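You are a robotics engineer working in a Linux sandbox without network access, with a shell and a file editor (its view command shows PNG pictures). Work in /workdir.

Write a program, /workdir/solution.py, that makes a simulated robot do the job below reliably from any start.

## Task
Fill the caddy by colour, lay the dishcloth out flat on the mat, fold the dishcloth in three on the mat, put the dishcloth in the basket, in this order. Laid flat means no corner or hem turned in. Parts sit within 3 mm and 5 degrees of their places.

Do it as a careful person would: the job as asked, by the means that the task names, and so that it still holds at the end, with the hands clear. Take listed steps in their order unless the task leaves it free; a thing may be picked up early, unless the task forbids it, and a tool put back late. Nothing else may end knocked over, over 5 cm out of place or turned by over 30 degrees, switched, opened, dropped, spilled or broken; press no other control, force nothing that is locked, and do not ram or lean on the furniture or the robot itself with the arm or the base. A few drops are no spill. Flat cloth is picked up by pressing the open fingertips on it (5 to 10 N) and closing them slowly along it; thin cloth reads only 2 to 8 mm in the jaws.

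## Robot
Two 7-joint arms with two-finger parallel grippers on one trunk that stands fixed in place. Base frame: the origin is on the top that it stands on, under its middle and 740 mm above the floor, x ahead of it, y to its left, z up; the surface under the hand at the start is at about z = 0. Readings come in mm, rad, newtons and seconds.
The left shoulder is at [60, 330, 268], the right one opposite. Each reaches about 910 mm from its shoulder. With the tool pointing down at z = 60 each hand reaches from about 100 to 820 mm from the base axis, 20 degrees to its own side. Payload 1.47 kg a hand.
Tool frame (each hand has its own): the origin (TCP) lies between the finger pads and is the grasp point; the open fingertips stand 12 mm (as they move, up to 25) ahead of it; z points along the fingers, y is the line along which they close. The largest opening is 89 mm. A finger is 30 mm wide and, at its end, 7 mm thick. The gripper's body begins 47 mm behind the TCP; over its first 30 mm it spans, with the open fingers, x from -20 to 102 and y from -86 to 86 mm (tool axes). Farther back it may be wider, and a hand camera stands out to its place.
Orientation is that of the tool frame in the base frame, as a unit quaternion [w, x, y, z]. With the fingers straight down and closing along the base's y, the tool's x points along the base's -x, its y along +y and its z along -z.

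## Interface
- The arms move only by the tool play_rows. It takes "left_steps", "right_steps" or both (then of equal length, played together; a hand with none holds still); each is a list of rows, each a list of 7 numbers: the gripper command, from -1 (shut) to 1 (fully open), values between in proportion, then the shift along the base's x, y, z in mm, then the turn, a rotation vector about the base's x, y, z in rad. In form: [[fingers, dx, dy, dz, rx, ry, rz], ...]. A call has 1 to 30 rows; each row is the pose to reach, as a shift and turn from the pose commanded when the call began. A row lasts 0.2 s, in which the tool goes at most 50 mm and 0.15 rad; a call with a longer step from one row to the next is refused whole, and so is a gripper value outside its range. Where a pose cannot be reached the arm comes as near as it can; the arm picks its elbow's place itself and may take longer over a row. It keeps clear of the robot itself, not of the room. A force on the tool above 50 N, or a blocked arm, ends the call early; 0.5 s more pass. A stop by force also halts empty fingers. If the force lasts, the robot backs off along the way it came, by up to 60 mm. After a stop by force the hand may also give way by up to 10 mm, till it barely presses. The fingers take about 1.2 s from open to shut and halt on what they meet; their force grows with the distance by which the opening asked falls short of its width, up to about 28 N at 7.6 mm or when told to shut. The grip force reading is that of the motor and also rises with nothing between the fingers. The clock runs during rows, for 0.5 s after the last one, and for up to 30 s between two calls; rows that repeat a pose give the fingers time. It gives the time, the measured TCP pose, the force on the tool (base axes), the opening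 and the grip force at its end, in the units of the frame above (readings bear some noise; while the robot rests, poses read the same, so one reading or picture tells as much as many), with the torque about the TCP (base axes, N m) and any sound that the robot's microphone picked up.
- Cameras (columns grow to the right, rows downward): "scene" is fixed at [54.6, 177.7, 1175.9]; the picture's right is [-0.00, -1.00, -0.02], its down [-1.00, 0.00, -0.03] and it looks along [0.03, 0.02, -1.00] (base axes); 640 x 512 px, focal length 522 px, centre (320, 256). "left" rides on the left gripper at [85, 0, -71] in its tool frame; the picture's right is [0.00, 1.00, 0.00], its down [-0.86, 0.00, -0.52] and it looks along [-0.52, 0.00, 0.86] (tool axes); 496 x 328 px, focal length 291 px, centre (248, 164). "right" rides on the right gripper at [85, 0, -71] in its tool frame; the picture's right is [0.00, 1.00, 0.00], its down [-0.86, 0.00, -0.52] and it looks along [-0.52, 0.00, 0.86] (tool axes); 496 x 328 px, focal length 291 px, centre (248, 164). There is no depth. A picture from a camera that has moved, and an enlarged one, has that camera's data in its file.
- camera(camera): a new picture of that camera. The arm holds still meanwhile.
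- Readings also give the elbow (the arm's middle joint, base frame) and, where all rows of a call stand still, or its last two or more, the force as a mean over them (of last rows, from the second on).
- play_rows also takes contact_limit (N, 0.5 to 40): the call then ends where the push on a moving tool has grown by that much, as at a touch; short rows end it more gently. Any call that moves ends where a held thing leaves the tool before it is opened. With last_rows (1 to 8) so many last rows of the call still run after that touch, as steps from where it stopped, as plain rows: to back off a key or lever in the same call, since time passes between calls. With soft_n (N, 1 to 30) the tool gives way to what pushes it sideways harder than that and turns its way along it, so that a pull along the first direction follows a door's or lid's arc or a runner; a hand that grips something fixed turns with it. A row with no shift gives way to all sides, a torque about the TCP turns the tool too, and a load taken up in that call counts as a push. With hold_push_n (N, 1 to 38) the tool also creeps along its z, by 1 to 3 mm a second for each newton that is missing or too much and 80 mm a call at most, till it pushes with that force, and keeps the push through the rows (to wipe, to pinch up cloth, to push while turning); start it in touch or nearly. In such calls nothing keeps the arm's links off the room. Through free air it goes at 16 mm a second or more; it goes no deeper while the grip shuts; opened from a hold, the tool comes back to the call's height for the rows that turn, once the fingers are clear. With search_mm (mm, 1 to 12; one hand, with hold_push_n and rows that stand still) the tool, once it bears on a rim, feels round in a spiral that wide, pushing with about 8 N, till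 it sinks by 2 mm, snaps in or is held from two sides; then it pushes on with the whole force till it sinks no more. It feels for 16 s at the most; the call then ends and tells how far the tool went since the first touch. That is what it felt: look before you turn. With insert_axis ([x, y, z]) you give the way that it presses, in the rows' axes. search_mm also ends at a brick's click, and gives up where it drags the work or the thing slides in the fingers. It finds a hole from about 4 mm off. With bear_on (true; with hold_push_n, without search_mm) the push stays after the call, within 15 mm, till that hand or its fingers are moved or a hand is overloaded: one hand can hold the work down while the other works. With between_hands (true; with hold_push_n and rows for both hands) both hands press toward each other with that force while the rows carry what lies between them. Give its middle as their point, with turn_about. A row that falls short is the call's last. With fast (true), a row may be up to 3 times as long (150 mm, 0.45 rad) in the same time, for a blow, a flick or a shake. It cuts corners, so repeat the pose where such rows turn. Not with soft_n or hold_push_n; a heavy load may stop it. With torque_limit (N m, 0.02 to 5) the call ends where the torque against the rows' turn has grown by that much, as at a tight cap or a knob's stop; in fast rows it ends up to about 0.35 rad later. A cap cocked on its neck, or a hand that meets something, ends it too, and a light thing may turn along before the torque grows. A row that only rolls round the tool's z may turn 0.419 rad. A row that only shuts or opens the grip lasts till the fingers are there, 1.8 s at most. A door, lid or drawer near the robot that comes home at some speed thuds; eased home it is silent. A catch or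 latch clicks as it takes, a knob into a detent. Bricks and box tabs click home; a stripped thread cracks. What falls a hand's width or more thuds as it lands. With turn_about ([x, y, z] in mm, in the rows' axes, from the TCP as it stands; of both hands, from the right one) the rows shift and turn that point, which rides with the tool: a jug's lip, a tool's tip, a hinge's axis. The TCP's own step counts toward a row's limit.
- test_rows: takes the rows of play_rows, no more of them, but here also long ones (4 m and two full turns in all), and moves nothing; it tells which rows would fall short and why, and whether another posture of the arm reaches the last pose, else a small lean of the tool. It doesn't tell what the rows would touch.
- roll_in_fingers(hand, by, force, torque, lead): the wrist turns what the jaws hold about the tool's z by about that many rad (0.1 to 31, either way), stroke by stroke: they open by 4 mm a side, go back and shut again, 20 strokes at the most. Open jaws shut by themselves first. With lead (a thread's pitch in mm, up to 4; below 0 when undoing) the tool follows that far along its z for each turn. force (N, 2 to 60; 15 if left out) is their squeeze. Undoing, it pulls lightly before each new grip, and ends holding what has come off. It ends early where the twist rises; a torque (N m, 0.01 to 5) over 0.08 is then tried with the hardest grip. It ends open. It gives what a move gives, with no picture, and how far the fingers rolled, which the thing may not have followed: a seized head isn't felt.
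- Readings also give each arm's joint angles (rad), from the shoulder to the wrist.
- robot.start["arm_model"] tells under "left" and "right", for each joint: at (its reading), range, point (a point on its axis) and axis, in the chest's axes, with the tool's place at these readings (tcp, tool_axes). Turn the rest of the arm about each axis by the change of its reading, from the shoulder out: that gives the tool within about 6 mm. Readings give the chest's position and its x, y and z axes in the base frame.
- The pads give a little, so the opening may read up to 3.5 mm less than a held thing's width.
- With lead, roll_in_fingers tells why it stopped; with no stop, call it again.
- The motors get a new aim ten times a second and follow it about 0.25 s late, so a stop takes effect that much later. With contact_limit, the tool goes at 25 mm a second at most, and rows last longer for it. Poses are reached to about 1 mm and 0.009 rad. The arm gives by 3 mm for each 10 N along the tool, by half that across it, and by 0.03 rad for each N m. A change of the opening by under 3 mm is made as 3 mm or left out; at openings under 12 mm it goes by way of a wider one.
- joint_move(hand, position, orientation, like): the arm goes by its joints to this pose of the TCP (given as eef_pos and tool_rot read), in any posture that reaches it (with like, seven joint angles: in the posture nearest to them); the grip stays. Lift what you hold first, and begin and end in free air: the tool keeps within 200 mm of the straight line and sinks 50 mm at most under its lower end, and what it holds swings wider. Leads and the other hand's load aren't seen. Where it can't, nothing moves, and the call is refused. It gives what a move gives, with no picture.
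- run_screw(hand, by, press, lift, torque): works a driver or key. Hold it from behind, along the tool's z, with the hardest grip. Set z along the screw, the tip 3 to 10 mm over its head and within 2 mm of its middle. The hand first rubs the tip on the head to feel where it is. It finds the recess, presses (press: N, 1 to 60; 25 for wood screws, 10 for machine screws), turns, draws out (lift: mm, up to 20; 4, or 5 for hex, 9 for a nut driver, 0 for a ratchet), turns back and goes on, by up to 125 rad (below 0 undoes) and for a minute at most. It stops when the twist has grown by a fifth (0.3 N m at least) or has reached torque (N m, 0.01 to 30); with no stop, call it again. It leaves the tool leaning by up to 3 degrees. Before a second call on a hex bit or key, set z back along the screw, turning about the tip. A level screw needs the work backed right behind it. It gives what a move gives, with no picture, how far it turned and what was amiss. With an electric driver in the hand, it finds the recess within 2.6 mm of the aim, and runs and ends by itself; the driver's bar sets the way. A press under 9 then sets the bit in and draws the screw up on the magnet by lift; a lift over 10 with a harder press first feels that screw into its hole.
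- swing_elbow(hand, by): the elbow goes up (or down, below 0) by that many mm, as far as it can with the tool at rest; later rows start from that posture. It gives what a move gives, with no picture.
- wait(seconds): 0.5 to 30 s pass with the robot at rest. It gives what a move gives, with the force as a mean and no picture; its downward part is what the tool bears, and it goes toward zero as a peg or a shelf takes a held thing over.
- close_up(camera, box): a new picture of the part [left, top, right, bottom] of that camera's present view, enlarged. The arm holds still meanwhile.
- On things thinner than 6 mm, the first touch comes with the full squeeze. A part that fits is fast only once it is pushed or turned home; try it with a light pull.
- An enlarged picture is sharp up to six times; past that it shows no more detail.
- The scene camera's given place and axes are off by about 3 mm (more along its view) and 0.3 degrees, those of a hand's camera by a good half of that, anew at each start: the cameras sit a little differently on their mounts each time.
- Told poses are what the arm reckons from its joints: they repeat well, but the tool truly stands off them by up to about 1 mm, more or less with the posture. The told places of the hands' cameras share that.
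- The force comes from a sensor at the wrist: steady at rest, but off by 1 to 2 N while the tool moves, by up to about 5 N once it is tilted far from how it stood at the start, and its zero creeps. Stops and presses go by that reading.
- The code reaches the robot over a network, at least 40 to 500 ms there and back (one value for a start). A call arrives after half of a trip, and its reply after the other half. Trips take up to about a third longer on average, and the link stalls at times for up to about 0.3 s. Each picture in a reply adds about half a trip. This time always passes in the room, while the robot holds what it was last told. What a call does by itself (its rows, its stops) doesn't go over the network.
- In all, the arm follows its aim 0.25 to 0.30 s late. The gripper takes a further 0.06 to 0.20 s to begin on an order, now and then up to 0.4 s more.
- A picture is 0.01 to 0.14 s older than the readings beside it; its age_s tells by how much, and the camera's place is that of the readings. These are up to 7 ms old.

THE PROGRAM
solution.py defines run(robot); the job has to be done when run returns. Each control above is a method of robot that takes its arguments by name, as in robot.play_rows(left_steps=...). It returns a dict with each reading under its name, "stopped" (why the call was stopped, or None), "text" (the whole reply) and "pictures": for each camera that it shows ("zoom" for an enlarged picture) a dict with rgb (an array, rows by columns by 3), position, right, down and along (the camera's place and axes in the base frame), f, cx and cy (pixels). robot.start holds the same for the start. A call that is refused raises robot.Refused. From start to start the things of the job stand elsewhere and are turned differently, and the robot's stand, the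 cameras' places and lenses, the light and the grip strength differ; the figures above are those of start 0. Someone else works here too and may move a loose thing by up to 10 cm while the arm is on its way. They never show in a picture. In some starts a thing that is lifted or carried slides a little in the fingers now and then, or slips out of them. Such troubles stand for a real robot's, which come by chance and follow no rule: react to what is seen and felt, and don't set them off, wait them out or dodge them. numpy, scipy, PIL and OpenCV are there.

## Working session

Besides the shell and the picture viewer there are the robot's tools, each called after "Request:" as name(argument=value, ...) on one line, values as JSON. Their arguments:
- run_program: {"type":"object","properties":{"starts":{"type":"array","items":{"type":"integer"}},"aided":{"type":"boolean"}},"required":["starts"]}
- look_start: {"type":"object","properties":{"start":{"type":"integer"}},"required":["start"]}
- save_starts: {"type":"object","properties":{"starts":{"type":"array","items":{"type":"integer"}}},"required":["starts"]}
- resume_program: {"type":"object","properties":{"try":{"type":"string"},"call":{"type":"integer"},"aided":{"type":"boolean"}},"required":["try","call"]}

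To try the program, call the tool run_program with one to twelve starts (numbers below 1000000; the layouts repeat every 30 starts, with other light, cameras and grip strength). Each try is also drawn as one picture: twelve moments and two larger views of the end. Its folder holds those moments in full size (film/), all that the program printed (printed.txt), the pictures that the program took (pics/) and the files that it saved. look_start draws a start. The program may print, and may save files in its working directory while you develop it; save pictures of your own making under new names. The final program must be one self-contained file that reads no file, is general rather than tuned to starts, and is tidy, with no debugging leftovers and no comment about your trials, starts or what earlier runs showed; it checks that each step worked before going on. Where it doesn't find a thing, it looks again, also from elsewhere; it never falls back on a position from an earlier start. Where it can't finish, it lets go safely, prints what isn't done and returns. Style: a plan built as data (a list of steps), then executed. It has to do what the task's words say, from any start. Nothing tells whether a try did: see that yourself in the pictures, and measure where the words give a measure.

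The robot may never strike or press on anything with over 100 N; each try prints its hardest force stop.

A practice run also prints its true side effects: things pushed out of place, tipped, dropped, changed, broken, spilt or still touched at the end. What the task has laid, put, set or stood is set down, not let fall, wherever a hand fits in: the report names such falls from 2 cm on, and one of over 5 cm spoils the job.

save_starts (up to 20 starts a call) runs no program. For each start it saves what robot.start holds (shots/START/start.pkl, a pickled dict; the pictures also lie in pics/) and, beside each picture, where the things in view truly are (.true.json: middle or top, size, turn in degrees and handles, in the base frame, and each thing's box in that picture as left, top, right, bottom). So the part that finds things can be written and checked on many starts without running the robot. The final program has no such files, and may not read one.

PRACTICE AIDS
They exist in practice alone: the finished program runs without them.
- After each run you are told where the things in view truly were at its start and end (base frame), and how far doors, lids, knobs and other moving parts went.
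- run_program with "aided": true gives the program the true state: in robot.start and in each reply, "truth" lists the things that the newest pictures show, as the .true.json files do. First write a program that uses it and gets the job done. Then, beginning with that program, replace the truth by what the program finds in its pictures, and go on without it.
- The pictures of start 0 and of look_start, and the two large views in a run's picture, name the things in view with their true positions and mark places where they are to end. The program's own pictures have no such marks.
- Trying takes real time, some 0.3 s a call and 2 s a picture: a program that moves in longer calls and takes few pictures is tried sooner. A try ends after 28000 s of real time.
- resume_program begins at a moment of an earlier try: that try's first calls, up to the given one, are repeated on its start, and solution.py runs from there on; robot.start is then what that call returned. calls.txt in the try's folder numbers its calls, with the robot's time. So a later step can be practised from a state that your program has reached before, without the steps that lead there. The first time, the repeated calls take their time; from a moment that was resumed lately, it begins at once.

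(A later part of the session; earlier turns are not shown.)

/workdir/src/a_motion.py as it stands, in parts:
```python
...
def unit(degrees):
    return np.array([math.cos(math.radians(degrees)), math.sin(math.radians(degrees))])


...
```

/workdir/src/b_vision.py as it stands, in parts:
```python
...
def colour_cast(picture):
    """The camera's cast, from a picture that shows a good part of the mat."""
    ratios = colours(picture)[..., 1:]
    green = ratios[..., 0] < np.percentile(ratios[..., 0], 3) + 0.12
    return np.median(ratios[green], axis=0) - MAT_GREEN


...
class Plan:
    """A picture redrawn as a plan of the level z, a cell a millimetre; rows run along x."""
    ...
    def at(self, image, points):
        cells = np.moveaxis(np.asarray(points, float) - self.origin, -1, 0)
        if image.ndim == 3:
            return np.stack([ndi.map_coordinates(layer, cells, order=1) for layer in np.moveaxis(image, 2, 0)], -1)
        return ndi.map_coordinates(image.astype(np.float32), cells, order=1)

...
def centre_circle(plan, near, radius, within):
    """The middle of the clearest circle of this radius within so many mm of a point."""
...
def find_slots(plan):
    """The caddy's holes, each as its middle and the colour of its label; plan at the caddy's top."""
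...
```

```bash
cd /workdir; ls; ls dev src runs | head -100; cat src/a_motion.py
```

```text
dev
pics
runs
shots
solution.py
src
start0
dev:
c0.py
col.py
col2.py
dbg.py
e1.py
e10.py
e2.py
e3.py
e4.py
e5.py
e6.py
e7.py
e8.py
e9.py
g1.py
kin.py
lib0.py
lib1.py
m0.png
m1.png
m2.png
mont.py
sp1.py
t.png
tile.py
tv.py
tv2.py
vis.py
wall.py

runs:
003_start0
004_start0
005_start0
006_start0
006_start1
006_start3
006_start5
007_start1
007_start3
008_start0
008_start1
008_start3
008_start5
009_start0
010_start0
010_start1
010_start2
010_start3
010_start4
010_start5
010_start6
010_start7
011_start0
011_start1
011_start10
011_start19
012_start0
012_start10
012_start22
012_start26
012_start5
012_start6
013_start26
014_start26
015_start26
016_start26
017_start12
017_start14
017_start19
017_start2
017_start23
017_start24
017_start7
017_start9
018_start12

src:
a_motion.py
b_vision.py
import itertools
import math

import cv2
import numpy as np
from scipy import ndimage as ndi
from scipy.optimize import linear_sum_assignment
from scipy.spatial.transform import Rotation

HANDS = ('left', 'right')
ARM_BASE = {'left': np.array([60.0, 330.0]), 'right': np.array([60.0, -330.0])}
SHOULDER_Z = 268
TIP = 25                      # fingertips ahead of the TCP
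WRIST = 272                   # wrist centre behind the fingertips
WRIST_OFFSET = 76
OPEN = 89
POINTING_DOWN = Rotation.from_quat([0, 1, 0, 0])


# ---------------------------------------------------------------- geometry

def unit(degrees):
    return np.array([math.cos(math.radians(degrees)), math.sin(math.radians(degrees))])


def heading(v):
    return math.degrees(math.atan2(v[1], v[0]))


def length(v):
    return float(np.linalg.norm(v))


def left_of(v):
    return np.array([-v[1], v[0]])


def pose(xy, z, yaw, lean=(0, 0)):
    """Where the fingertips are, in mm, and how the hand is turned, in degrees.

    At yaw 0 the jaws close along y and the camera is on the side of -x. The fingers point
    toward the lean.
    """
    return np.array([xy[0], xy[1], z, yaw, lean[0], lean[1]], float)


def lean_rotation(lean):
    return Rotation.from_rotvec(np.radians([lean[1], -lean[0], 0]))


def tool_frame(p):
    turn = lean_rotation(p[4:]) * Rotation.from_euler('z', p[3], degrees=True) * POINTING_DOWN
    return p[:3] - turn.apply([0, 0, TIP]), turn


def view_pose(xy, height, yaw):
    """The pose in which the hand's camera looks straight down on xy."""
    return pose(np.asarray(xy) + 23 * unit(yaw), height - 126, yaw, -31 * unit(yaw))


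def within_reach(hand, p):
    """The pose, leaned as far as it takes to reach it with the elbow clear of the wall behind."""
    out = p[:2] - ARM_BASE[hand]
    radius = length(out)
    out = out / radius
    extra = np.array(sorted(np.arange(-45, 60, 0.5), key=abs))
    inward, across = np.radians(extra - p[4:] @ out), math.radians(p[4:] @ left_of(out))
    wrist_out = np.hypot(radius + WRIST * np.sin(inward), WRIST * math.sin(across)) - WRIST_OFFSET * np.cos(inward)
    wrist_up = p[2] + WRIST * np.cos(np.hypot(inward, across)) + WRIST_OFFSET * np.sin(inward) - SHOULDER_Z
    fits = (wrist_out >= np.interp(wrist_up, [20, 150], [175, 245])) & (np.hypot(wrist_out, wrist_up) < 610)
    return np.r_[p[:4], p[4:] - extra[np.argmax(fits)] * out]


def yaw_margin(hand, xy, yaw):
    """Degrees that the last wrist joint has left at this yaw."""
    return 170 - abs(yaw - heading(np.asarray(xy) - ARM_BASE[hand]) + 180)


def best_yaw(hand, stations, present):
    """The offset, in half turns, that suits a series of (place, yaw) best."""
    def cost(offset):
        margin = min(yaw_margin(hand, xy, yaw + offset) for xy, yaw in stations)
        camera = min(length(xy - 95 * unit(yaw + offset) - base) for xy, yaw in stations for base in ARM_BASE.values())
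        return 20 * max(0, 15 - margin) + 20 * max(0, 150 - camera) + abs(stations[0][1] + offset - present)
    return min(range(-720, 540, 180), key=cost)


# ---------------------------------------------------------------- motion

class Arms:
    """Both arms, moved by fingertip poses."""

    def __init__(self, robot):
        self.robot = robot
        self.readings = dict(robot.start)
        self.opening = {hand: OPEN for hand in HANDS}
        self.yaw = {hand: 0.0 for hand in HANDS}

    def note(self, reply):
        self.readings.update(reply)
        return reply

    def frame(self, hand):
        w, x, y, z = self.readings[hand + '_tool_rot']
        return np.array(self.readings[hand + '_eef_pos'], float), Rotation.from_quat([x, y, z, w])

    def pose(self, hand):
        tcp, turn = self.frame(hand)
        along = turn.apply([0, 0, 1.0])
        sideways = length(along[:2])
        lean = along[:2] / max(sideways, 1e-9) * math.degrees(math.atan2(sideways, -along[2]))
        yaw = heading((lean_rotation(lean).inv() * turn).apply([-1.0, 0, 0]))
        return np.r_[tcp + TIP * along, yaw + 360 * round((self.yaw[hand] - yaw) / 360), lean]

    def gap(self, hand):
        return self.readings[hand + '_finger_gap']

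    def force(self, hand):
        return np.array(self.readings[hand + '_contact_force'], float)

    def raised(self, hand, by):
        return self.pose(hand) + [0, 0, by, 0, 0, 0]

    def rows(self, ways, step):
        """Poses, one per row, that lead the hands together through their waypoints."""
        hands = list(ways)
        here = np.array([self.pose(hand) for hand in hands])
        rows, last = [], here
        for there in np.array([ways[hand] for hand in hands]).transpose(1, 0, 2):
            way = there - here
            count = int(max(np.linalg.norm(way[:, :3], axis=1).max() / 4, np.abs(way[:, 3:]).max())) + 1
            fine = [np.array([within_reach(hand, p) for hand, p in zip(hands, here + way * i / count)])
                    for i in range(1, count + 1)]
            size = lambda a, b: max(np.linalg.norm((a - b)[:, :3], axis=1).max() / step,
                                    np.linalg.norm((a - b)[:, 3:], axis=1).max() / 7.5)
            for sample, following in zip(fine, fine[1:] + [None]):
                if following is None or size(following, last) > 1:
                    parts = max(1, math.ceil(size(sample, last)))
                    rows += [last + (sample - last) * i / parts for i in range(1, parts + 1)]
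                    last = sample
            here = there
        return rows

    def move(self, ways, step=44, opening=None, rest=0, **options):
        """Takes each hand through its list of poses. Returns why it stopped early, or None."""
        rows = self.rows(ways, step)
        rows += rows[-1:] * rest
        if opening is not None:
            self.opening.update(dict.fromkeys(ways, opening))
        for first in range(0, len(rows), 30):
            batch = rows[first:first + 30]
            steps = {}
            for i, hand in enumerate(ways):
                tcp, turn = self.frame(hand)
                frames = [tool_frame(row[i]) for row in batch]
                steps[hand + '_steps'] = [
                    [2 * self.opening[hand] / OPEN - 1, *(p - tcp).tolist(), *(r * turn.inv()).as_rotvec().tolist()]
                    for p, r in frames]
                self.yaw[hand] = batch[len(batch) // 2][i][3]
            stopped = self.note(self.robot.play_rows(**steps, **options))['stopped']
            self.yaw.update({hand: self.pose(hand)[3] for hand in ways})
            if stopped:
                return stopped
        return None

    def go(self, hand, *poses, **options):
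        return self.move({hand: poses}, **options)

    def jaws(self, hands, openings, **options):
        """Takes the jaws through these openings, one a row, with the hands at rest."""
        rows = [[2 * float(opening) / OPEN - 1, 0, 0, 0, 0, 0, 0] for opening in openings]
        self.opening.update(dict.fromkeys(hands, float(openings[-1])))
        return self.note(self.robot.play_rows(**{hand + '_steps': rows for hand in hands}, **options))['stopped']

    def picture(self, hand, box=None):
        if box is None:
            return self.note(self.robot.camera(camera=hand))['pictures'][hand]
        return self.note(self.robot.close_up(camera=hand, box=box))['pictures']['zoom']
```

```bash
cd /workdir; cat src/b_vision.py; cat dev/dbg.py; cat dev/tv2.py
```

```text
# ---------------------------------------------------------------- seeing

# Colours are (log red/green, log green/blue), with each camera's cast taken out by the mat's green.
MAT_GREEN = np.array([-0.42, 0.26])
CADDY_WOOD = np.array([0.23, 0.47])
WICKER = np.array([0.30, 0.60])

MAT_TOP = 3
CLOTH_LENGTH, CLOTH_WIDTH = 420, 280
TIN_RADIUS, TIN_HEIGHT = 20, 72
CADDY_SIZE, CADDY_TOP = (300, 88), 28
HOLE_RADIUS, HOLE_PITCH, HOLE_ROW, LABEL_ROW = 21, 58, -12, 28
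BASKET_SIZE, BASKET_RIM, BASKET_FLOOR = (370, 210), 42, 8


def blurred(image, sigma):
    return cv2.GaussianBlur(np.asarray(image, np.float32), (0, 0), sigma)


def disc(radius):
    return cv2.getStructuringElement(cv2.MORPH_ELLIPSE, (2 * radius + 1,) * 2)


def grown(mask, radius):
    return cv2.dilate(mask.astype(np.uint8), disc(radius)) > 0


def shrunk(mask, radius):
    return cv2.erode(mask.astype(np.uint8), disc(radius)) > 0


def largest_part(mask, weight=None):
    labels, count = ndi.label(mask)
    if not count:
        return mask
    return labels == 1 + np.argmax(ndi.sum(mask if weight is None else weight, labels, range(1, count + 1)))


def colours(picture):
    """Log brightness and the two colour ratios of each pixel."""
    logs = np.log(blurred(picture['rgb'], 0.7) + 4)
    return np.dstack([logs.mean(2), logs[..., 0] - logs[..., 1], logs[..., 1] - logs[..., 2]])


def colour_cast(picture):
    """The camera's cast, from a picture that shows a good part of the mat."""
    ratios = colours(picture)[..., 1:]
    green = ratios[..., 0] < np.percentile(ratios[..., 0], 3) + 0.12
    return np.median(ratios[green], axis=0) - MAT_GREEN


def project(picture, points):
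    rays = np.asarray(points, float) - picture['position']
    scale = picture['f'] / np.maximum(rays @ picture['along'], 1e-6)
    return np.stack([picture['cx'] + scale * (rays @ picture['right']),
                     picture['cy'] + scale * (rays @ picture['down'])], -1)


def own_fingers(picture):
    """The near-black shapes that reach into a hand camera's picture from its lower edge."""
    brightness = blurred(picture['rgb'], 1.5).max(2)
    redness = colours(picture)[..., 1]
    low = (np.arange(len(brightness))[:, None] - picture['cy']) / picture['f'] > 0.08
    dark = (brightness < 0.36 * np.percentile(brightness, 90)) & low & (redness > -0.2) & (redness < 0.5)
    labels = ndi.label(grown(shrunk(dark, 3), 3))[0]
    return grown(np.isin(labels, labels[-1][labels[-1] > 0]), 4)


class Plan:
    """A picture redrawn as a plan of the level z, a cell a millimetre; rows run along x."""

    def __init__(self, picture, cast, middle, half_size, z):
        self.origin = np.round(np.asarray(middle, float) - half_size)
        self.xy = self.origin + np.indices(2 * np.broadcast_to(half_size, 2) + 1).transpose(1, 2, 0)
        pixels = project(picture, np.dstack([self.xy, np.full(self.xy.shape[:2], z)])).astype(np.float32) - 0.5
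        redraw = lambda image: cv2.remap(image.astype(np.float32), pixels, None, cv2.INTER_LINEAR)
        self.seen = redraw(~own_fingers(picture)) > 0.99
        self.colour = redraw(colours(picture) - np.r_[0, cast])

    def at(self, image, points):
        cells = np.moveaxis(np.asarray(points, float) - self.origin, -1, 0)
        if image.ndim == 3:
            return np.stack([ndi.map_coordinates(layer, cells, order=1) for layer in np.moveaxis(image, 2, 0)], -1)
        return ndi.map_coordinates(image.astype(np.float32), cells, order=1)

    def likeness(self, ratios, tolerance):
        return np.exp(-((self.colour[..., 1:] - ratios) ** 2).sum(2) / tolerance ** 2) * self.seen


def fit_shape(plan, likeness, shape, reach, angles):
    """Where a shape (weights over its own coordinates) fits best: middle, long axis and fit from 0 to 1."""
    coarse = blurred(likeness, 1)[::2, ::2]
    cells = np.indices((reach + 1,) * 2).transpose(1, 2, 0) * 2.0 - reach
    def fit(angle):
        weights = shape(cells @ unit(angle), cells @ unit(angle + 90)).astype(np.float32)
        scores = cv2.filter2D(coarse, -1, weights / weights[weights > 0].sum(), borderType=cv2.BORDER_CONSTANT)
        return float(scores.max()), angle, np.unravel_index(scores.argmax(), scores.shape)
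    rough = max(map(fit, angles))[1]
    score, angle, cell = max(map(fit, rough + np.arange(-3, 3.1, 0.5)))
    return plan.origin + 2 * np.array(cell), unit(angle), score


def roundness(plan, points, radius):
    """How clearly a circle of this radius is outlined round each point, on most of its rim."""
    spokes = np.array([unit(angle) for angle in range(0, 360, 10)])
    inner, outer = (plan.at(plan.colour, points[:, None] + spokes * (radius + side)) for side in (-2, 2))
    return np.sort(np.linalg.norm(inner - outer, axis=2), axis=1)[:, 6:24].mean(1)


def centre_circle(plan, near, radius, within):
    """The middle of the clearest circle of this radius within so many mm of a point."""
    for reach, pitch in ((within, 1.0), (1.5, 0.25)):
        steps = np.arange(-reach, reach + pitch / 2, pitch)
        points = near + np.array(list(itertools.product(steps, steps)))
        near = points[np.argmax(roundness(plan, points, radius))]
    return near, float(roundness(plan, near[None], radius)[0])


def find_slots(plan):
    """The caddy's holes, each as its middle and the colour of its label; plan at the caddy's top."""
    def shape(along, across):
        board = (abs(along) < CADDY_SIZE[0] / 2) & (abs(across) < CADDY_SIZE[1] / 2)
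        around = (abs(along) < CADDY_SIZE[0] / 2 + 10) & (abs(across) < CADDY_SIZE[1] / 2 + 10) & ~board
        from_hole = abs((along + HOLE_PITCH / 2) % HOLE_PITCH - HOLE_PITCH / 2)
        hole = np.hypot(from_hole, across - HOLE_ROW) < HOLE_RADIUS
        label = board & (from_hole < 23) & (abs(across - LABEL_ROW) < 13)
        return 1.0 * (board & ~hole & ~label) - around - label
    middle, axis, fit = fit_shape(plan, plan.likeness(CADDY_WOOD, 0.16), shape, 176, range(0, 360, 5))
    if fit < 0.25:
        return []
    slots = []
    for i in range(-2, 3):
        column = middle + i * HOLE_PITCH * axis
        margins = [column + u * axis + (LABEL_ROW + v) * left_of(axis) for u in range(-16, 17, 4) for v in (-9, 9)]
        slots.append((column + HOLE_ROW * left_of(axis), np.median(plan.at(plan.colour, margins), axis=0)[1:]))
    return slots


def find_tin(plan, label_colour):
    """The middle of the lid that has this label's colour, or None; plan at the lids' level."""
    like = plan.likeness(0.8 * label_colour, 0.14 + 0.2 * length(label_colour))
    lid = disc(TIN_RADIUS - 4).astype(np.float32)
    mean = lambda image: cv2.filter2D(image.astype(np.float32), -1, lid / lid.sum())
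    brightness = plan.colour[..., 0]
    even = np.exp(-np.maximum(mean(brightness ** 2) - mean(brightness) ** 2, 0) / 0.1 ** 2)
    fit = (mean(like) * even)[::2, ::2]
    points, fit = plan.xy[::2, ::2][fit > 0.3], fit[fit > 0.3]
    if not len(points):
        return None
    scores = fit * roundness(plan, points, TIN_RADIUS)
    return centre_circle(plan, points[np.argmax(scores)], TIN_RADIUS, 2)[0] if scores.max() > 0.06 else None


def find_basket(plan):
    """The basket's middle and long axis (pointing away from the robot), or None; plan at its rim."""
    def shape(along, across):
        outside = np.maximum(abs(along) - BASKET_SIZE[0] / 2, abs(across) - BASKET_SIZE[1] / 2)
        return 1.0 * ((outside > -14) & (outside < 0)) - ((outside > 0) & (outside < 12))
    middle, axis, fit = fit_shape(plan, plan.likeness(WICKER, 0.25), shape, 232, range(-90, 90, 4))
    return (middle, axis) if fit > 0.2 else None


def find_mat(plan):
    """The mat's lowest and highest x and y, or None."""
    green = largest_part(grown(shrunk(plan.likeness(MAT_GREEN, 0.2) > 0.5, 2), 2) | cloth_mask(plan))
    green &= plan.colour[..., 1] < -0.25
    if green.sum() < 20000:
        return None
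    return np.percentile(plan.xy[green], [0.1, 99.9], axis=0)


def cloth_mask(plan):
    """The red and white cloth, told from the mat by its redness and from wood by its lack of yellow."""
    red, yellow = plan.colour[..., 1], blurred(plan.colour[..., 2], 1)
    not_green = plan.seen & (red > -0.2)
    like = not_green & (yellow < 0.125 + 0.13 * np.clip(red, 0, 1.2)) & (yellow > -0.12)
    checks = like & (red > 0.2)
    like |= not_green & grown(like, 2) & grown(red < -0.3, 3)
    like = shrunk(grown(like, 1), 1) & grown(shrunk(checks, 2), 28)
    labels, count = ndi.label(grown(shrunk(like, 1), 1))
    if not count:
        return labels > 0
    sizes = np.minimum(*(ndi.sum(part, labels, range(1, count + 1)) for part in (checks, red < 0.45)))
    return ndi.binary_fill_holes(labels == 1 + np.argmax(sizes)) & (sizes.max() > 300)


def hull_corners(plan, mask):
    """The corners of the cloth's outline, anticlockwise, each with its angle."""
    hull = cv2.convexHull(np.argwhere(mask).astype(np.int32))
    points = cv2.approxPolyDP(hull, 9, True)[:, 0] + plan.origin
    corners = []
    for before, point, after in zip(np.roll(points, 1, 0), points, np.roll(points, -1, 0)):
        corners.append((point, abs((heading(before - point) - heading(after - point) + 180) % 360 - 180)))
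    return corners


def weave_direction(plan, region):
    """The direction of the checks in a region, modulo 90 degrees, as a complex number of size up to 1."""
    along_x, along_y = np.gradient(blurred(plan.colour[..., 1], 1.5))
    slope = (along_x + 1j * along_y)[region]
    return (slope ** 4 / np.maximum(abs(slope), 1e-9) ** 2).sum() / max((abs(slope) ** 2).sum(), 1e-9)


def hem_point(plan, mask, corner, along, inward, depth):
    """The place on the hem, next to a corner, behind which the cloth is deep enough for a pinch."""
    s, t = np.meshgrid(np.arange(-50.0, 75), np.arange(-50.0, 110), indexing='ij')
    cloth = plan.at(mask, corner + s[..., None] * along + t[..., None] * inward) > 0.5
    deep = ndi.minimum_filter1d(cloth, int(depth) + 4, axis=1, mode='constant').any(1)
    if not deep[:-20].any() or deep[0]:
        return None
    row = np.argmax(deep) + 13
    first = np.argmax(cloth[row - 6:row + 7], axis=1)
    return corner + s[row, 0] * along + t[0, int(np.median(first))] * inward if first.min() > 0 else None


# ======== development hooks
import pickle, time, random
np.set_printoptions(precision=1, suppress=True, linewidth=200)
STARTS={521.9: 0, 514.4: 1, 703.4: 2, 442.9: 3, 481.8: 4, 502.4: 5, 405.6: 6, 466.8: 7, 487.8: 8, 507.9: 9, 397.3: 10, 434.5: 11, 453.2: 12, 489.1: 13, 402.0: 14, 451.6: 15, 538.0: 16, 505.7: 17, 413.3: 18, 617.0: 19, 479.9: 20, 555.4: 21, 445.4: 22, 615.6: 23, 480.9: 24, 600.9: 25, 407.9: 26, 439.7: 27, 487.6: 28, 412.1: 29}
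def which(robot): return STARTS.get(round(robot.start['pictures']['scene']['f'],1))

MODEL={'left': {'at': [-1.0184, -0.4859, 0.53041, 2.16543, 0.2419, 1.40866, 2.56127], 'range': [[-3.05433, 3.05433], [-2.02458, 2.05949], [-3.05433, 3.05433], [-0.05236, 3.15905], [-3.05433, 3.05433], [-1.65806, 3.10669], [-3.05433, 3.05433]], 'point': [[60.0, 330.0, 0.0], [60.0, 330.0, 0.0], [-11.8, 213.5, 259.1], [31.8, 233.7, 280.3], [334.9, 410.0, 299.1], [334.9, 410.0, 299.1], [398.5, 451.6, 202.1]], 'axis': [[0.0, 0.0, -1.0], [-0.8513, 0.5247, 0.0], [0.245, 0.3975, -0.8843], [-0.4996, 0.8334, 0.2362], [-0.8255, -0.5407, 0.1617], [-0.5479, 0.8365, -0.0002], [0.0002, 0.0003, 1.0]], 'slides': [False, False, False, False, False, False, False], 'tcp': [398.5, 451.6, 52.3], 'tool_axes': [[-1.0, 0.0005, 0.0002], [0.0005, 1.0, -0.0003], [-0.0002, -0.0003, -1.0]]}, 'right': {'at': [0.33807, 0.13945, 0.59341, 1.54863, -0.07889, 1.4776, -2.20662], 'range': [[-3.05433, 3.05433], [-2.02458, 2.05949], [-3.05433, 3.05433], [-0.05236, 3.15905], [-3.05433, 3.05433], [-1.65806, 3.10669], [-3.05433, 3.05433]], 'point': [[60.0, -330.0, 0.0], [60.0, -330.0, 0.0], [98.4, -316.5, 290.2], [129.3, -274.5, 284.1], [341.1, 2.0, 329.1], [341.1, 2.0, 329.1], [386.4, 63.0, 232.1]], 'axis': [[0.0, 0.0, 1.0], [-0.3317, 0.9434, 0.0], [0.1311, 0.0461, 0.9903], [-0.7975, 0.5983, 0.0777], [0.5917, 0.8007, -0.0932], [-0.8043, 0.5943, -0.0007], [0.0005, -0.0006, -1.0]], 'slides': [False, False, False, False, False, False, False], 'tcp': [386.4, 62.9, 82.3], 'tool_axes': [[-1.0, 0.0005, -0.0005], [0.0005, 1.0, -0.0006], [0.0005, -0.0006, -1.0]]}}

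def wall_gap(h,q):
    m=MODEL[h]; R=np.eye(3); t=np.zeros(3); pts=[]
    for i in range(4):
        p=np.array(m['point'][i]); a=np.array(m['axis'][i]); pts.append(R@p+t); ax=R@a
        Ri=Rotation.from_rotvec(a*(q[i]-m['at'][i])).as_matrix(); t=R@(p-Ri@p)+t; R=R@Ri
    ax=ax*(1 if h=='left' else -1); rr=48*math.sqrt(max(0,1-ax[0]**2))
    return min(pts[2][0]-34,pts[3][0]-rr,pts[3][0]+120*ax[0]-rr)+193
LOG=open('log.txt','w'); DBG={'k':0,'calls':0,'arms':None,'wall':{}}
def log(*a):
    A=DBG['arms']; print('%3d %5.1f'%(DBG['calls'],A.readings['time'] if A else 0),*a,file=LOG,flush=True)
def say(*a): log(*a); print('%d'%DBG['calls'],*a)
def truth(name):
    for t in (DBG['arms'].readings.get('truth') or []):
        if isinstance(t,dict) and t['name']==name: return t
def show(tag,f=say):
    c=truth('dishcloth')
    if c:
        C=np.array(c['own_corners']); f(tag,C.astype(int).tolist(),np.linalg.norm(C-np.roll(C,-1,0),axis=1).round().astype(int),'open',c['lies_open'],'top',c['top_z'])
_init,_note,_move,_picture,_jaws=Arms.__init__,Arms.note,Arms.move,Arms.picture,Arms.jaws
def init(s,robot):
    _init(s,robot); DBG['arms']=s
    if s.readings['time']>1:
        for h in HANDS:
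            q=s.readings[h+'_joint angles']; az=heading(np.array(s.readings[h+'_eef_pos'][:2])-ARM_BASE[h])
            s.yaw[h]=az-180; s.yaw[h]=s.pose(h)[3]; s.opening[h]=0 if s.gap(h)<11 else s.gap(h)
def note(s,r):
    _note(s,r); DBG['calls']+=1
    for h in HANDS:
        w=round(wall_gap(h,s.readings[h+'_joint angles']))
        if w<25 and DBG['wall'].get(h)!=w: say('WALL',h,w,s.pose(h))
        DBG['wall'][h]=w
    if r.get('stopped'): (log if 'as much as was asked' in r['stopped'] or 'left the tool' in r['stopped'] else say)('STOP',r['stopped'][:110])
    t=r.get('text','')
    for line in t.split('\n'):
        if 'sound' in line or 'heard' in line: log('SOUND',line[:150])
    return r
def move(s,ways,**k):
    r=_move(s,ways,**k)
    for h in ways:
        log('move',h,s.pose(h),'F',s.force(h),'gap',s.gap(h))
        if not r and length(s.pose(h)[:3]-ways[h][-1][:3])>8: say('SHORT',h,ways[h][-1],s.pose(h))
    return r
def jaws(s,hands,o,**k):
    r=_jaws(s,hands,o,**k)
    for h in hands: log('jaws',h,s.pose(h),'F',s.force(h),'gap',s.gap(h),k or '')
    return r
def picture(s,hand,box=None):
    import sys
    p=_picture(s,hand,box); f=sys._getframe(1)
    while f.f_code.co_name in ('plan','shoot'): f=f.f_back
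    name='%03d_%s_%s'%(DBG['calls'],f.f_code.co_name,hand[0]); DBG['name']=name
    pickle.dump((p,s.readings.get('truth')),open(name+'.pkl','wb')); cv2.imwrite(name+'.png',p['rgb'][...,::-1]); show('pic '+name,log)
    return p
Arms.__init__,Arms.note,Arms.move,Arms.picture,Arms.jaws=init,note,move,picture,jaws
def guarded(f):
    def run(robot):
        try: f(robot)
        except Exception as e:
            import traceback; tb=traceback.extract_tb(e.__traceback__); log(traceback.format_exc()); print('EXC',repr(e)[:200],[(t.name,t.lineno) for t in tb[-3:]])
    return run
import pickle,glob,time
exec(open('src/a_motion.py').read()); exec(open('src/b_vision.py').read())
np.set_printoptions(precision=2,suppress=True,linewidth=220)
for f in sorted(glob.glob('runs/017*/003_run_r.pkl'))+glob.glob('runs/018*/004*.pkl'):
    p,t=pickle.load(open(f,'rb')); c=colour_cast(p); t0=time.time()
    T={x['name'][:4]:np.array(x['centre'][:2]) for x in t if 'tin' in x['name']}
    S=find_slots(Plan(p,c,(270,-170),(260,240),28)); P=Plan(p,c,(270,-170),(260,240),72)
    print(f[9:16],c,S[0][0],S[4][0],[ (find_tin(P,s[1])-T[n]).round(1).tolist() for s,n in zip(S,['jasm','camo','rooi','assa','mint'])],round(time.time()-t0,1))
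print([s[1] for s in S])
for f in sorted(glob.glob('runs/017*/002_run_l.pkl')):
    p,t=pickle.load(open(f,'rb')); c=colour_cast(p); B=[x for x in t if x['name']=='basket'][0]
    P=Plan(p,c,(230,590),(290,220),40); m,ax=find_basket(P)
    print(c,m-B['centre'][:2],heading(ax)-B['yaw']+90, np.median(P.at(P.colour,[m+ax*u+left_of(ax)*98*s for u in range(-150,150,5) for s in (-1,1)]),axis=0))
```

```bash
cd /workdir; cat dev/g1.py; echo ------; ls runs/018_start12 runs/017_start12; echo; cat dev/e8.py | head -150
```

```text
def test(a,h,p):
    tcp,turn=a.frame(h); q,r=tool_frame(p)
    t=a.robot.test_rows(**{h+'_steps':[[0.4,*(q-tcp).tolist(),*(r*turn.inv()).as_rotvec().tolist()]]})
    return t
@guarded
def run(robot):
    a=Arms(robot)
    a.go('right',pose((400,-480),350,-60))
    a.go('left',view_pose((280,-170),540,-270)); a.picture('left'); say(a.pose('left'))
    a.go('left',pose((280,-170),160,-180),opening=62); say(a.pose('left'))
    for xy in ((75,-102),(75,-140),(100,-102),(100,-135),(120,-115),(40,-170),(179,-237),(179,-320),(411,-237),(411,-290)):
        for yaw in (-180,-225):
            t=test(a,'left',pose(xy,33,yaw)); say(xy,yaw,t['text'][:170].replace('\n',' '))
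    print(t.keys())
    for xy in ((110,-135),(222,-125)):
        a.go('left',pose(np.array(xy)+45*unit(-180),162,-180)); a.picture('left'); say(a.pose('left'))
    a.go('left',pose((179-45,-237),118,-180)); a.picture('left'); say(a.pose('left'))
------
runs/017_start12:
002_run_l.pkl
002_run_l.png
003_run_r.pkl
003_run_r.png
calls.txt
film
film.png
log.txt
pics
printed.txt
solution.py

runs/018_start12:
004_run_l.pkl
004_run_l.png
007_run_l.pkl
007_run_l.png
009_run_l.pkl
009_run_l.png
011_run_l.pkl
011_run_l.png
calls.txt
film
film.png
log.txt
pics
printed.txt
solution.py

HANDS=('left','right')
def ang(v): return math.degrees(math.atan2(v[1],v[0]))
def fit_yaw(h,yaw,xy):
    az=azim(h,xy); return (yaw-az)%360-360+az
def low_lean(h,xy,z,rmin=140):
    d=np.array(xy[:2])-BASE[h]; r=np.linalg.norm(d)
    for lam in range(0,50,1):
        a=math.radians(lam); rw=r+247*math.sin(a)-76*math.cos(a)
        if rw>=rmin: break
    return -d/r*lam
def run(robot):
    b = Bot(robot); v=which(robot)
    C=b.corners(); yb=b.thing('basket')['yaw']-90
    u=unit(yb); w=unit(yb+90)
    b.go2(pose(C[1][:2],200,yb),pose((380,-160),300,0))
    p=C[1][:2]-14*u+16*w
    if not b.pinch('left',p,8,yb,n=4): return
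    T=np.array([max(C[0][0]+190,310),290.])
    a=ang(T-C[0][:2])
    b.go('left',pose(p,110,yb),pose(T+[10,30],90,a),pose(T,32,a),step=35)
    b.still('left',[30]); b.go('left',up(b.pose('left'),120))
    b.go('left',look((300,430),400,-20),grip=89); b.pic('left','a'); b.show('a'); C=b.corners()
    # left hand to corner 0
    along=v%2
    p0=C[0][:2]+(14*u+16*w if not along else 22*u+12*w)
    y0=yb-90 if along else yb
    ln=low_lean('left',p0,34)
    b.go('left',pose(p0,150,y0,ln),grip=40); b.pic('left','b')
    if not b.pinch('left',p0,8,y0,ln,n=4): return
    b.st('left'); b.pic('left','c'); C=b.corners() if b.corners() is not None else C
    inw=unit(a+180-25)
    p1=C[1][:2]+inw*24; y1=fit_yaw('right',ang(inw)+90,p1)
    b.go('right',pose((380,100),200,y1/2),free('right',p1,105,y1),grip=40); b.pic('right','d')
    if not b.pinch('right',p1,3,y1,need_lean('right',p1,30),n=6): return
    b.pic('right','e')
    yl=y0-90; yr=y1+(-90-a)
    b.path({'left':[pose(p0+[30,10],150,y0,ln),pose((330,470),330,y0-40),pose((420,320),330,yl-yb)],
            'right':[free('right',p1,150,y1),pose((400,170),330,(y1+yr)/2),pose((420,-20),330,yr)]})
    R=b.pose('right'); R[1]-=80; b.go('right',R,step=5,contact_limit=2.0)
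    span=b.pos('left')[1]-b.pos('right')[1]; print('span',span,b.force('left'),b.force('right'),round(yl),round(yr)); b.pic('scene','f'); b.show('hang')
    span-=6; ya=-45; yl-=yb
    W=[(540,320),(540,150),(470,60),(330,40),(215,36)]
    b.path({'left':[pose((x,ya+span),z,yl,need_lean('left',(x,ya+span),z)) for x,z in W],'right':[pose((x,ya),z,yr) for x,z in W]},step=30)
    b.st('left'); b.pic('left','g'); b.pic('right','h')
    b.still(HANDS,[12,30])
    b.go2(*[free(h,b.pos(h)[:2]+[30,0],130,b.yaw[h]) for h in HANDS])
    b.go2(pose((380,540),200,b.yaw['left']),pose((318,150),410,0,(-21,0)),grip=89)
    b.pic('right','s'); b.show('end')
```

View /workdir/start0/pics/000_scene.png

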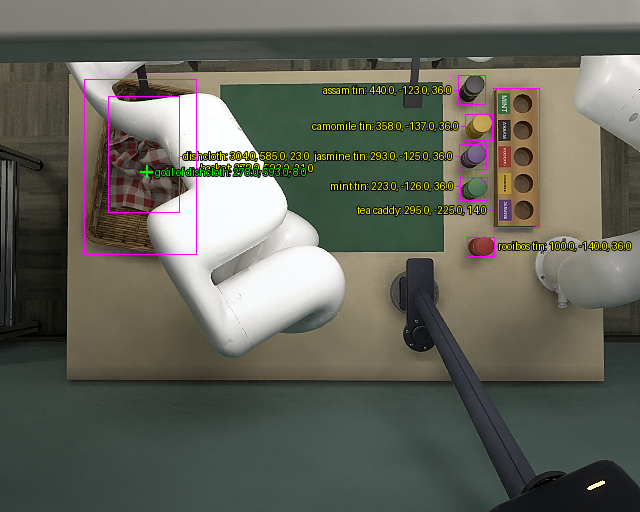

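```bash
cd /workdir; cat dev/tile.py; python3 dev/tile.py 3 1 runs/018_start12/004_run_l.png runs/018_start12/007_run_l.png runs/018_start12/009_run_l.png runs/018_start12/011_run_l.png runs/017_start2/003_run_r.png runs/017_start19/003_run_r.png runs/017_start14/003_run_r.png runs/017_start24/003_run_r.png runs/017_start7/003_run_r.png; cat runs/018_start12/printed.txt | head -40
```

```text
import sys,cv2,numpy as np,os
def tile(files,cols=2,scale=1.0,out='dev/t.png'):
    ims=[]
    for f in files:
        im=cv2.imread(f) if isinstance(f,str) else f
        im=cv2.resize(im,None,fx=scale,fy=scale,interpolation=cv2.INTER_CUBIC if scale>1 else cv2.INTER_AREA)
        if isinstance(f,str): cv2.putText(im,os.path.basename(f)[:-4],(3,14),0,0.5,(0,255,255),1)
        ims.append(im)
    h=max(i.shape[0] for i in ims); w=max(i.shape[1] for i in ims)
    rows=-(-len(ims)//cols)
    M=np.zeros((rows*h,cols*w,3),np.uint8)
    for k,i in enumerate(ims):
        M[(k//cols)*h:(k//cols)*h+i.shape[0],(k%cols)*w:(k%cols)*w+i.shape[1]]=i
    cv2.imwrite(out,M)
if __name__=='__main__':
    tile(sys.argv[3:],int(sys.argv[1]),float(sys.argv[2]))
4 [ 279.5 -147.7  413.7 -270.     0.3  -31. ]
5 [ 281.1 -169.5  160.2 -179.7    0.3    0. ]
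5 (75, -102) -180 every row is in reach
5 (75, -102) -225 every row is in reach
5 (75, -140) -180 every row is in reach
5 (75, -140) -225 every row is in reach
5 (100, -102) -180 every row is in reach
5 (100, -102) -225 every row is in reach
5 (100, -135) -180 every row is in reach
5 (100, -135) -225 every row is in reach
5 (120, -115) -180 every row is in reach
5 (120, -115) -225 every row is in reach
5 (40, -170) -180 left hand would fall short: row 1 (row 1: the arm would meet the other arm; short by 68.0 mm and 0.0 rad; no clear posture reaches the last pose from here; it does with t
5 (40, -170) -225 left hand would fall short: row 1 (row 1: the arm would meet the other arm; short by 87.0 mm and 0.262 rad; no clear posture reaches the last pose from here; it does with
5 (179, -237) -180 every row is in reach
5 (179, -237) -225 every row is in reach
5 (179, -320) -180 left hand would fall short: row 1 (row 1: the arm would meet the robot's body; short by 21.0 mm and 0.0 rad; no clear posture reaches the last pose from here; it does wit
5 (179, -320) -225 left hand would fall short: row 1 (row 1: the arm would meet the robot's body; short by 17.0 mm and 0.052 rad; no clear posture reaches the last pose from here)
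5 (411, -237) -180 every row is in reach
5 (411, -237) -225 every row is in reach
5 (411, -290) -180 every row is in reach
5 (411, -290) -225 every row is in reach
dict_keys(['stopped', 'text', 'every row is in reach', 'truth', 'pictures'])
6 SHORT left [  65. -135.  162. -180.    0.    0.] [  89.6 -139.4  162.1 -180.     0.    -0.5]
7 [  89.6 -139.4  162.1 -180.     0.    -0.5]
9 [ 178.2 -124.7  162.2 -180.2   -0.3    0.1]
10 SHORT left [ 134. -237.  118. -180.    0.    0.] [ 146.  -204.6  130.6 -180.1    0.2    0.3]
11 [ 146.  -204.6  130.6 -180.1    0.2    0.3]
```

View /workdir/dev/t.png

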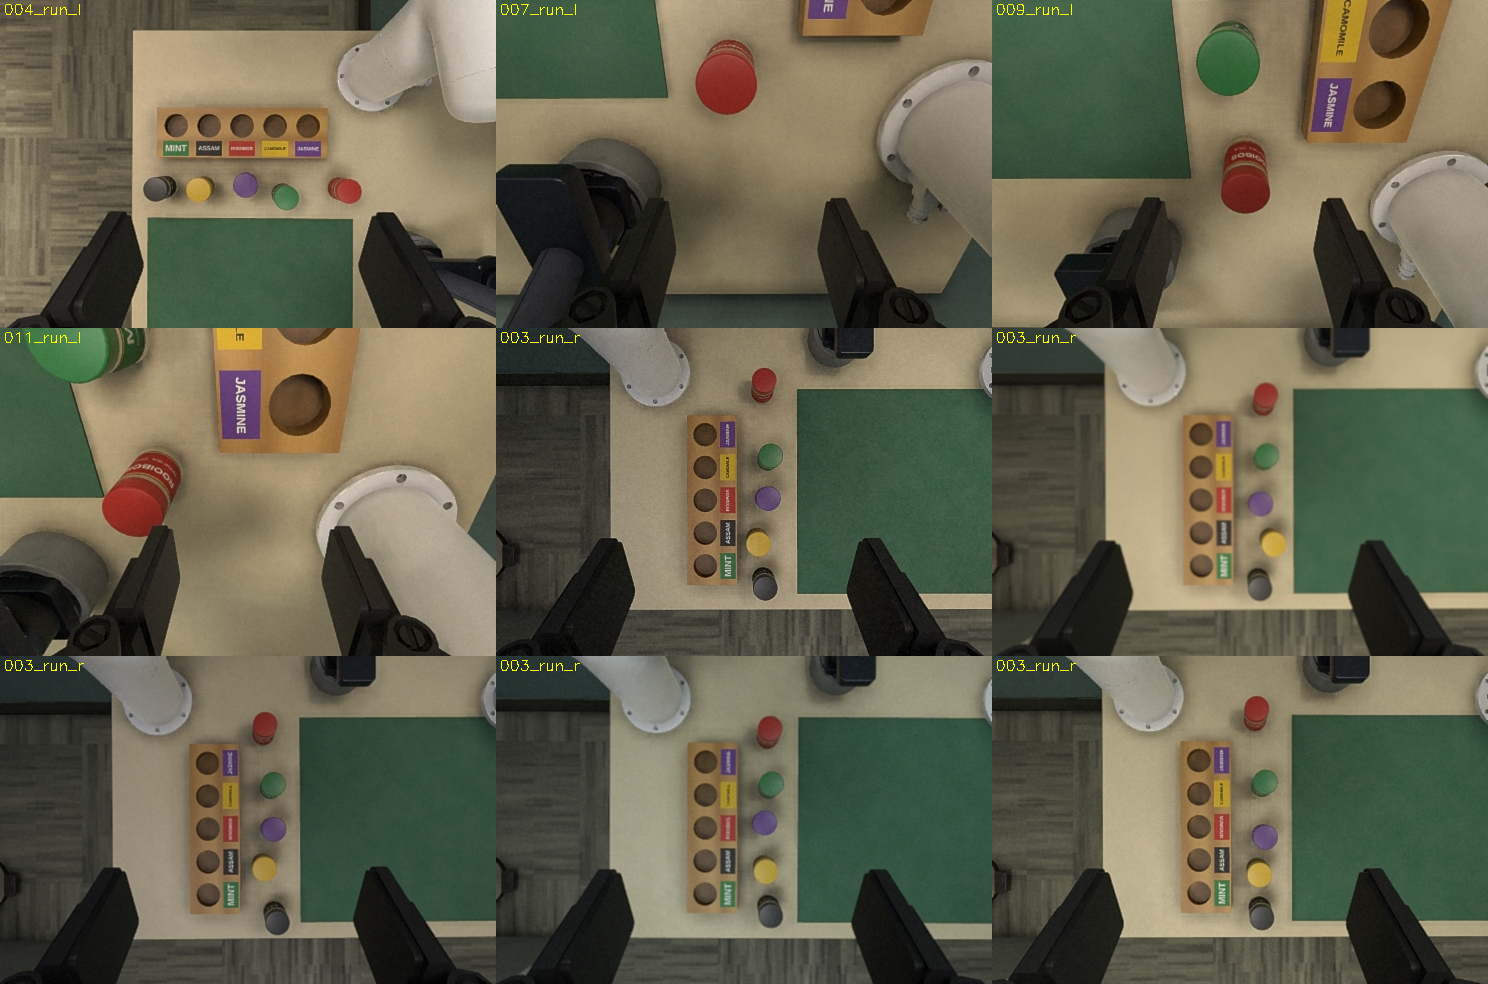

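```bash
cd /workdir; cat > dev/tv3.py <<'E'
import pickle,glob,time
exec(open('src/a_motion.py').read()); exec(open('src/b_vision.py').read().replace("axis=0)[1:]))","axis=0)))"))
np.set_printoptions(precision=2,suppress=True,linewidth=220)
for f in sorted(glob.glob('runs/017*/003_run_r.pkl'))+glob.glob('runs/018*/004*.pkl'):
    p,t=pickle.load(open(f,'rb')); c=colour_cast(p); t0=time.time()
    T={x['name'][:4]:np.array(x['centre'][:2]) for x in t if 'tin' in x['name']}
    S=find_slots(Plan(p,c,(270,-170),(260,240),28)); P=Plan(p,c,(270,-170),(260,240),72)
    out=[]
    for s,n in zip(S,['jasm','camo','rooi','assa','mint']):
        m,r=centre_circle(P,T[n],20,5)
        spokes = np.array([unit(angle) for angle in range(0, 360, 10)])
        inner, outer = (P.at(P.colour, m + spokes * (20 + side)) for side in (-2, 2))
        d=np.sort(np.linalg.norm(inner-outer,axis=1))
        lid=P.at(P.colour,m+8*spokes).mean(0)
        out.append('%s %s %s'%(n,lid-s[1],d[[2,6,12,24]]))
    print(f[9:16],' | '.join(out))
E
python3 dev/tv3.py
```

```text
start12 jasm [ 0.16 -0.12  0.14] [0.33 0.37 0.39 0.46] | camo [ 0.15 -0.06 -0.33] [0.27 0.3  0.37 0.42] | rooi [-0.08  0.03 -0.05] [0.27 0.32 0.48 0.74] | assa [ 0.27 -0.04 -0.06] [0.14 0.25 0.36 0.54] | mint [ 0.03 -0.04 -0.1 ] [0.27 0.28 0.31 0.43]
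start14 jasm [ 0.19 -0.14  0.17] [0.34 0.38 0.4  0.47] | camo [ 0.21 -0.01 -0.4 ] [0.28 0.34 0.38 0.46] | rooi [-0.14  0.04  0.  ] [0.27 0.34 0.49 0.77] | assa [ 0.28 -0.05 -0.05] [0.2  0.33 0.43 0.63] | mint [ 0.01  0.08 -0.05] [0.28 0.29 0.32 0.46]
start19 jasm [ 0.19 -0.12  0.12] [0.33 0.34 0.37 0.41] | camo [ 0.17 -0.   -0.3 ] [0.28 0.29 0.34 0.42] | rooi [-0.15  0.06 -0.05] [0.25 0.29 0.44 0.65] | assa [ 0.32 -0.06 -0.07] [0.16 0.23 0.36 0.48] | mint [-0.05 -0.04 -0.05] [0.23 0.26 0.29 0.39]
start2/ jasm [ 0.22 -0.12  0.18] [0.35 0.39 0.44 0.52] | camo [ 0.21 -0.01 -0.35] [0.33 0.37 0.42 0.55] | rooi [-0.15  0.08  0.  ] [0.27 0.34 0.61 0.91] | assa [ 0.36 -0.05 -0.03] [0.15 0.27 0.46 0.75] | mint [ 0.1   0.13 -0.06] [0.3  0.33 0.37 0.49]
start23 jasm [ 0.16 -0.12  0.16] [0.35 0.37 0.39 0.47] | camo [ 0.18 -0.01 -0.37] [0.28 0.3  0.37 0.46] | rooi [-0.15  0.02 -0.04] [0.28 0.32 0.51 0.79] | assa [ 0.24 -0.04 -0.07] [0.14 0.37 0.46 0.62] | mint [-0.09 -0.1  -0.05] [0.29 0.31 0.34 0.49]
start24 jasm [ 0.19 -0.12  0.14] [0.35 0.37 0.4  0.46] | camo [ 0.2  -0.01 -0.36] [0.28 0.32 0.36 0.43] | rooi [-0.15  0.04 -0.02] [0.26 0.28 0.46 0.72] | assa [ 0.28 -0.04 -0.03] [0.16 0.3  0.4  0.55] | mint [-0.03  0.03 -0.05] [0.29 0.3  0.33 0.43]
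start7/ jasm [ 0.19 -0.13  0.16] [0.35 0.36 0.39 0.43] | camo [ 0.2  -0.01 -0.38] [0.31 0.32 0.39 0.47] | rooi [-0.2   0.09 -0.02] [0.33 0.36 0.6  0.86] | assa [ 0.27 -0.04 -0.06] [0.14 0.35 0.48 0.6 ] | mint [-0.07 -0.04 -0.05] [0.27 0.28 0.31 0.45]
start9/ jasm [ 0.18 -0.13  0.15] [0.37 0.38 0.4  0.49] | camo [ 0.16 -0.01 -0.31] [0.31 0.33 0.38 0.46] | rooi [-0.07 -0.03 -0.04] [0.27 0.3  0.48 0.74] | assa [ 0.25 -0.06 -0.05] [0.19 0.33 0.45 0.65] | mint [ 0.03  0.03 -0.09] [0.27 0.29 0.33 0.41]
start12 jasm [ 0.12 -0.12  0.17] [0.34 0.4  0.44 0.49] | camo [ 0.17 -0.01 -0.41] [0.25 0.29 0.4  0.46] | rooi [ 0.02  0.04 -0.04] [0.26 0.31 0.58 0.8 ] | assa [ 0.37 -0.02 -0.04] [0.23 0.39 0.49 0.54] | mint [ 0.11 -0.02 -0.08] [0.32 0.34 0.4  0.53]
```

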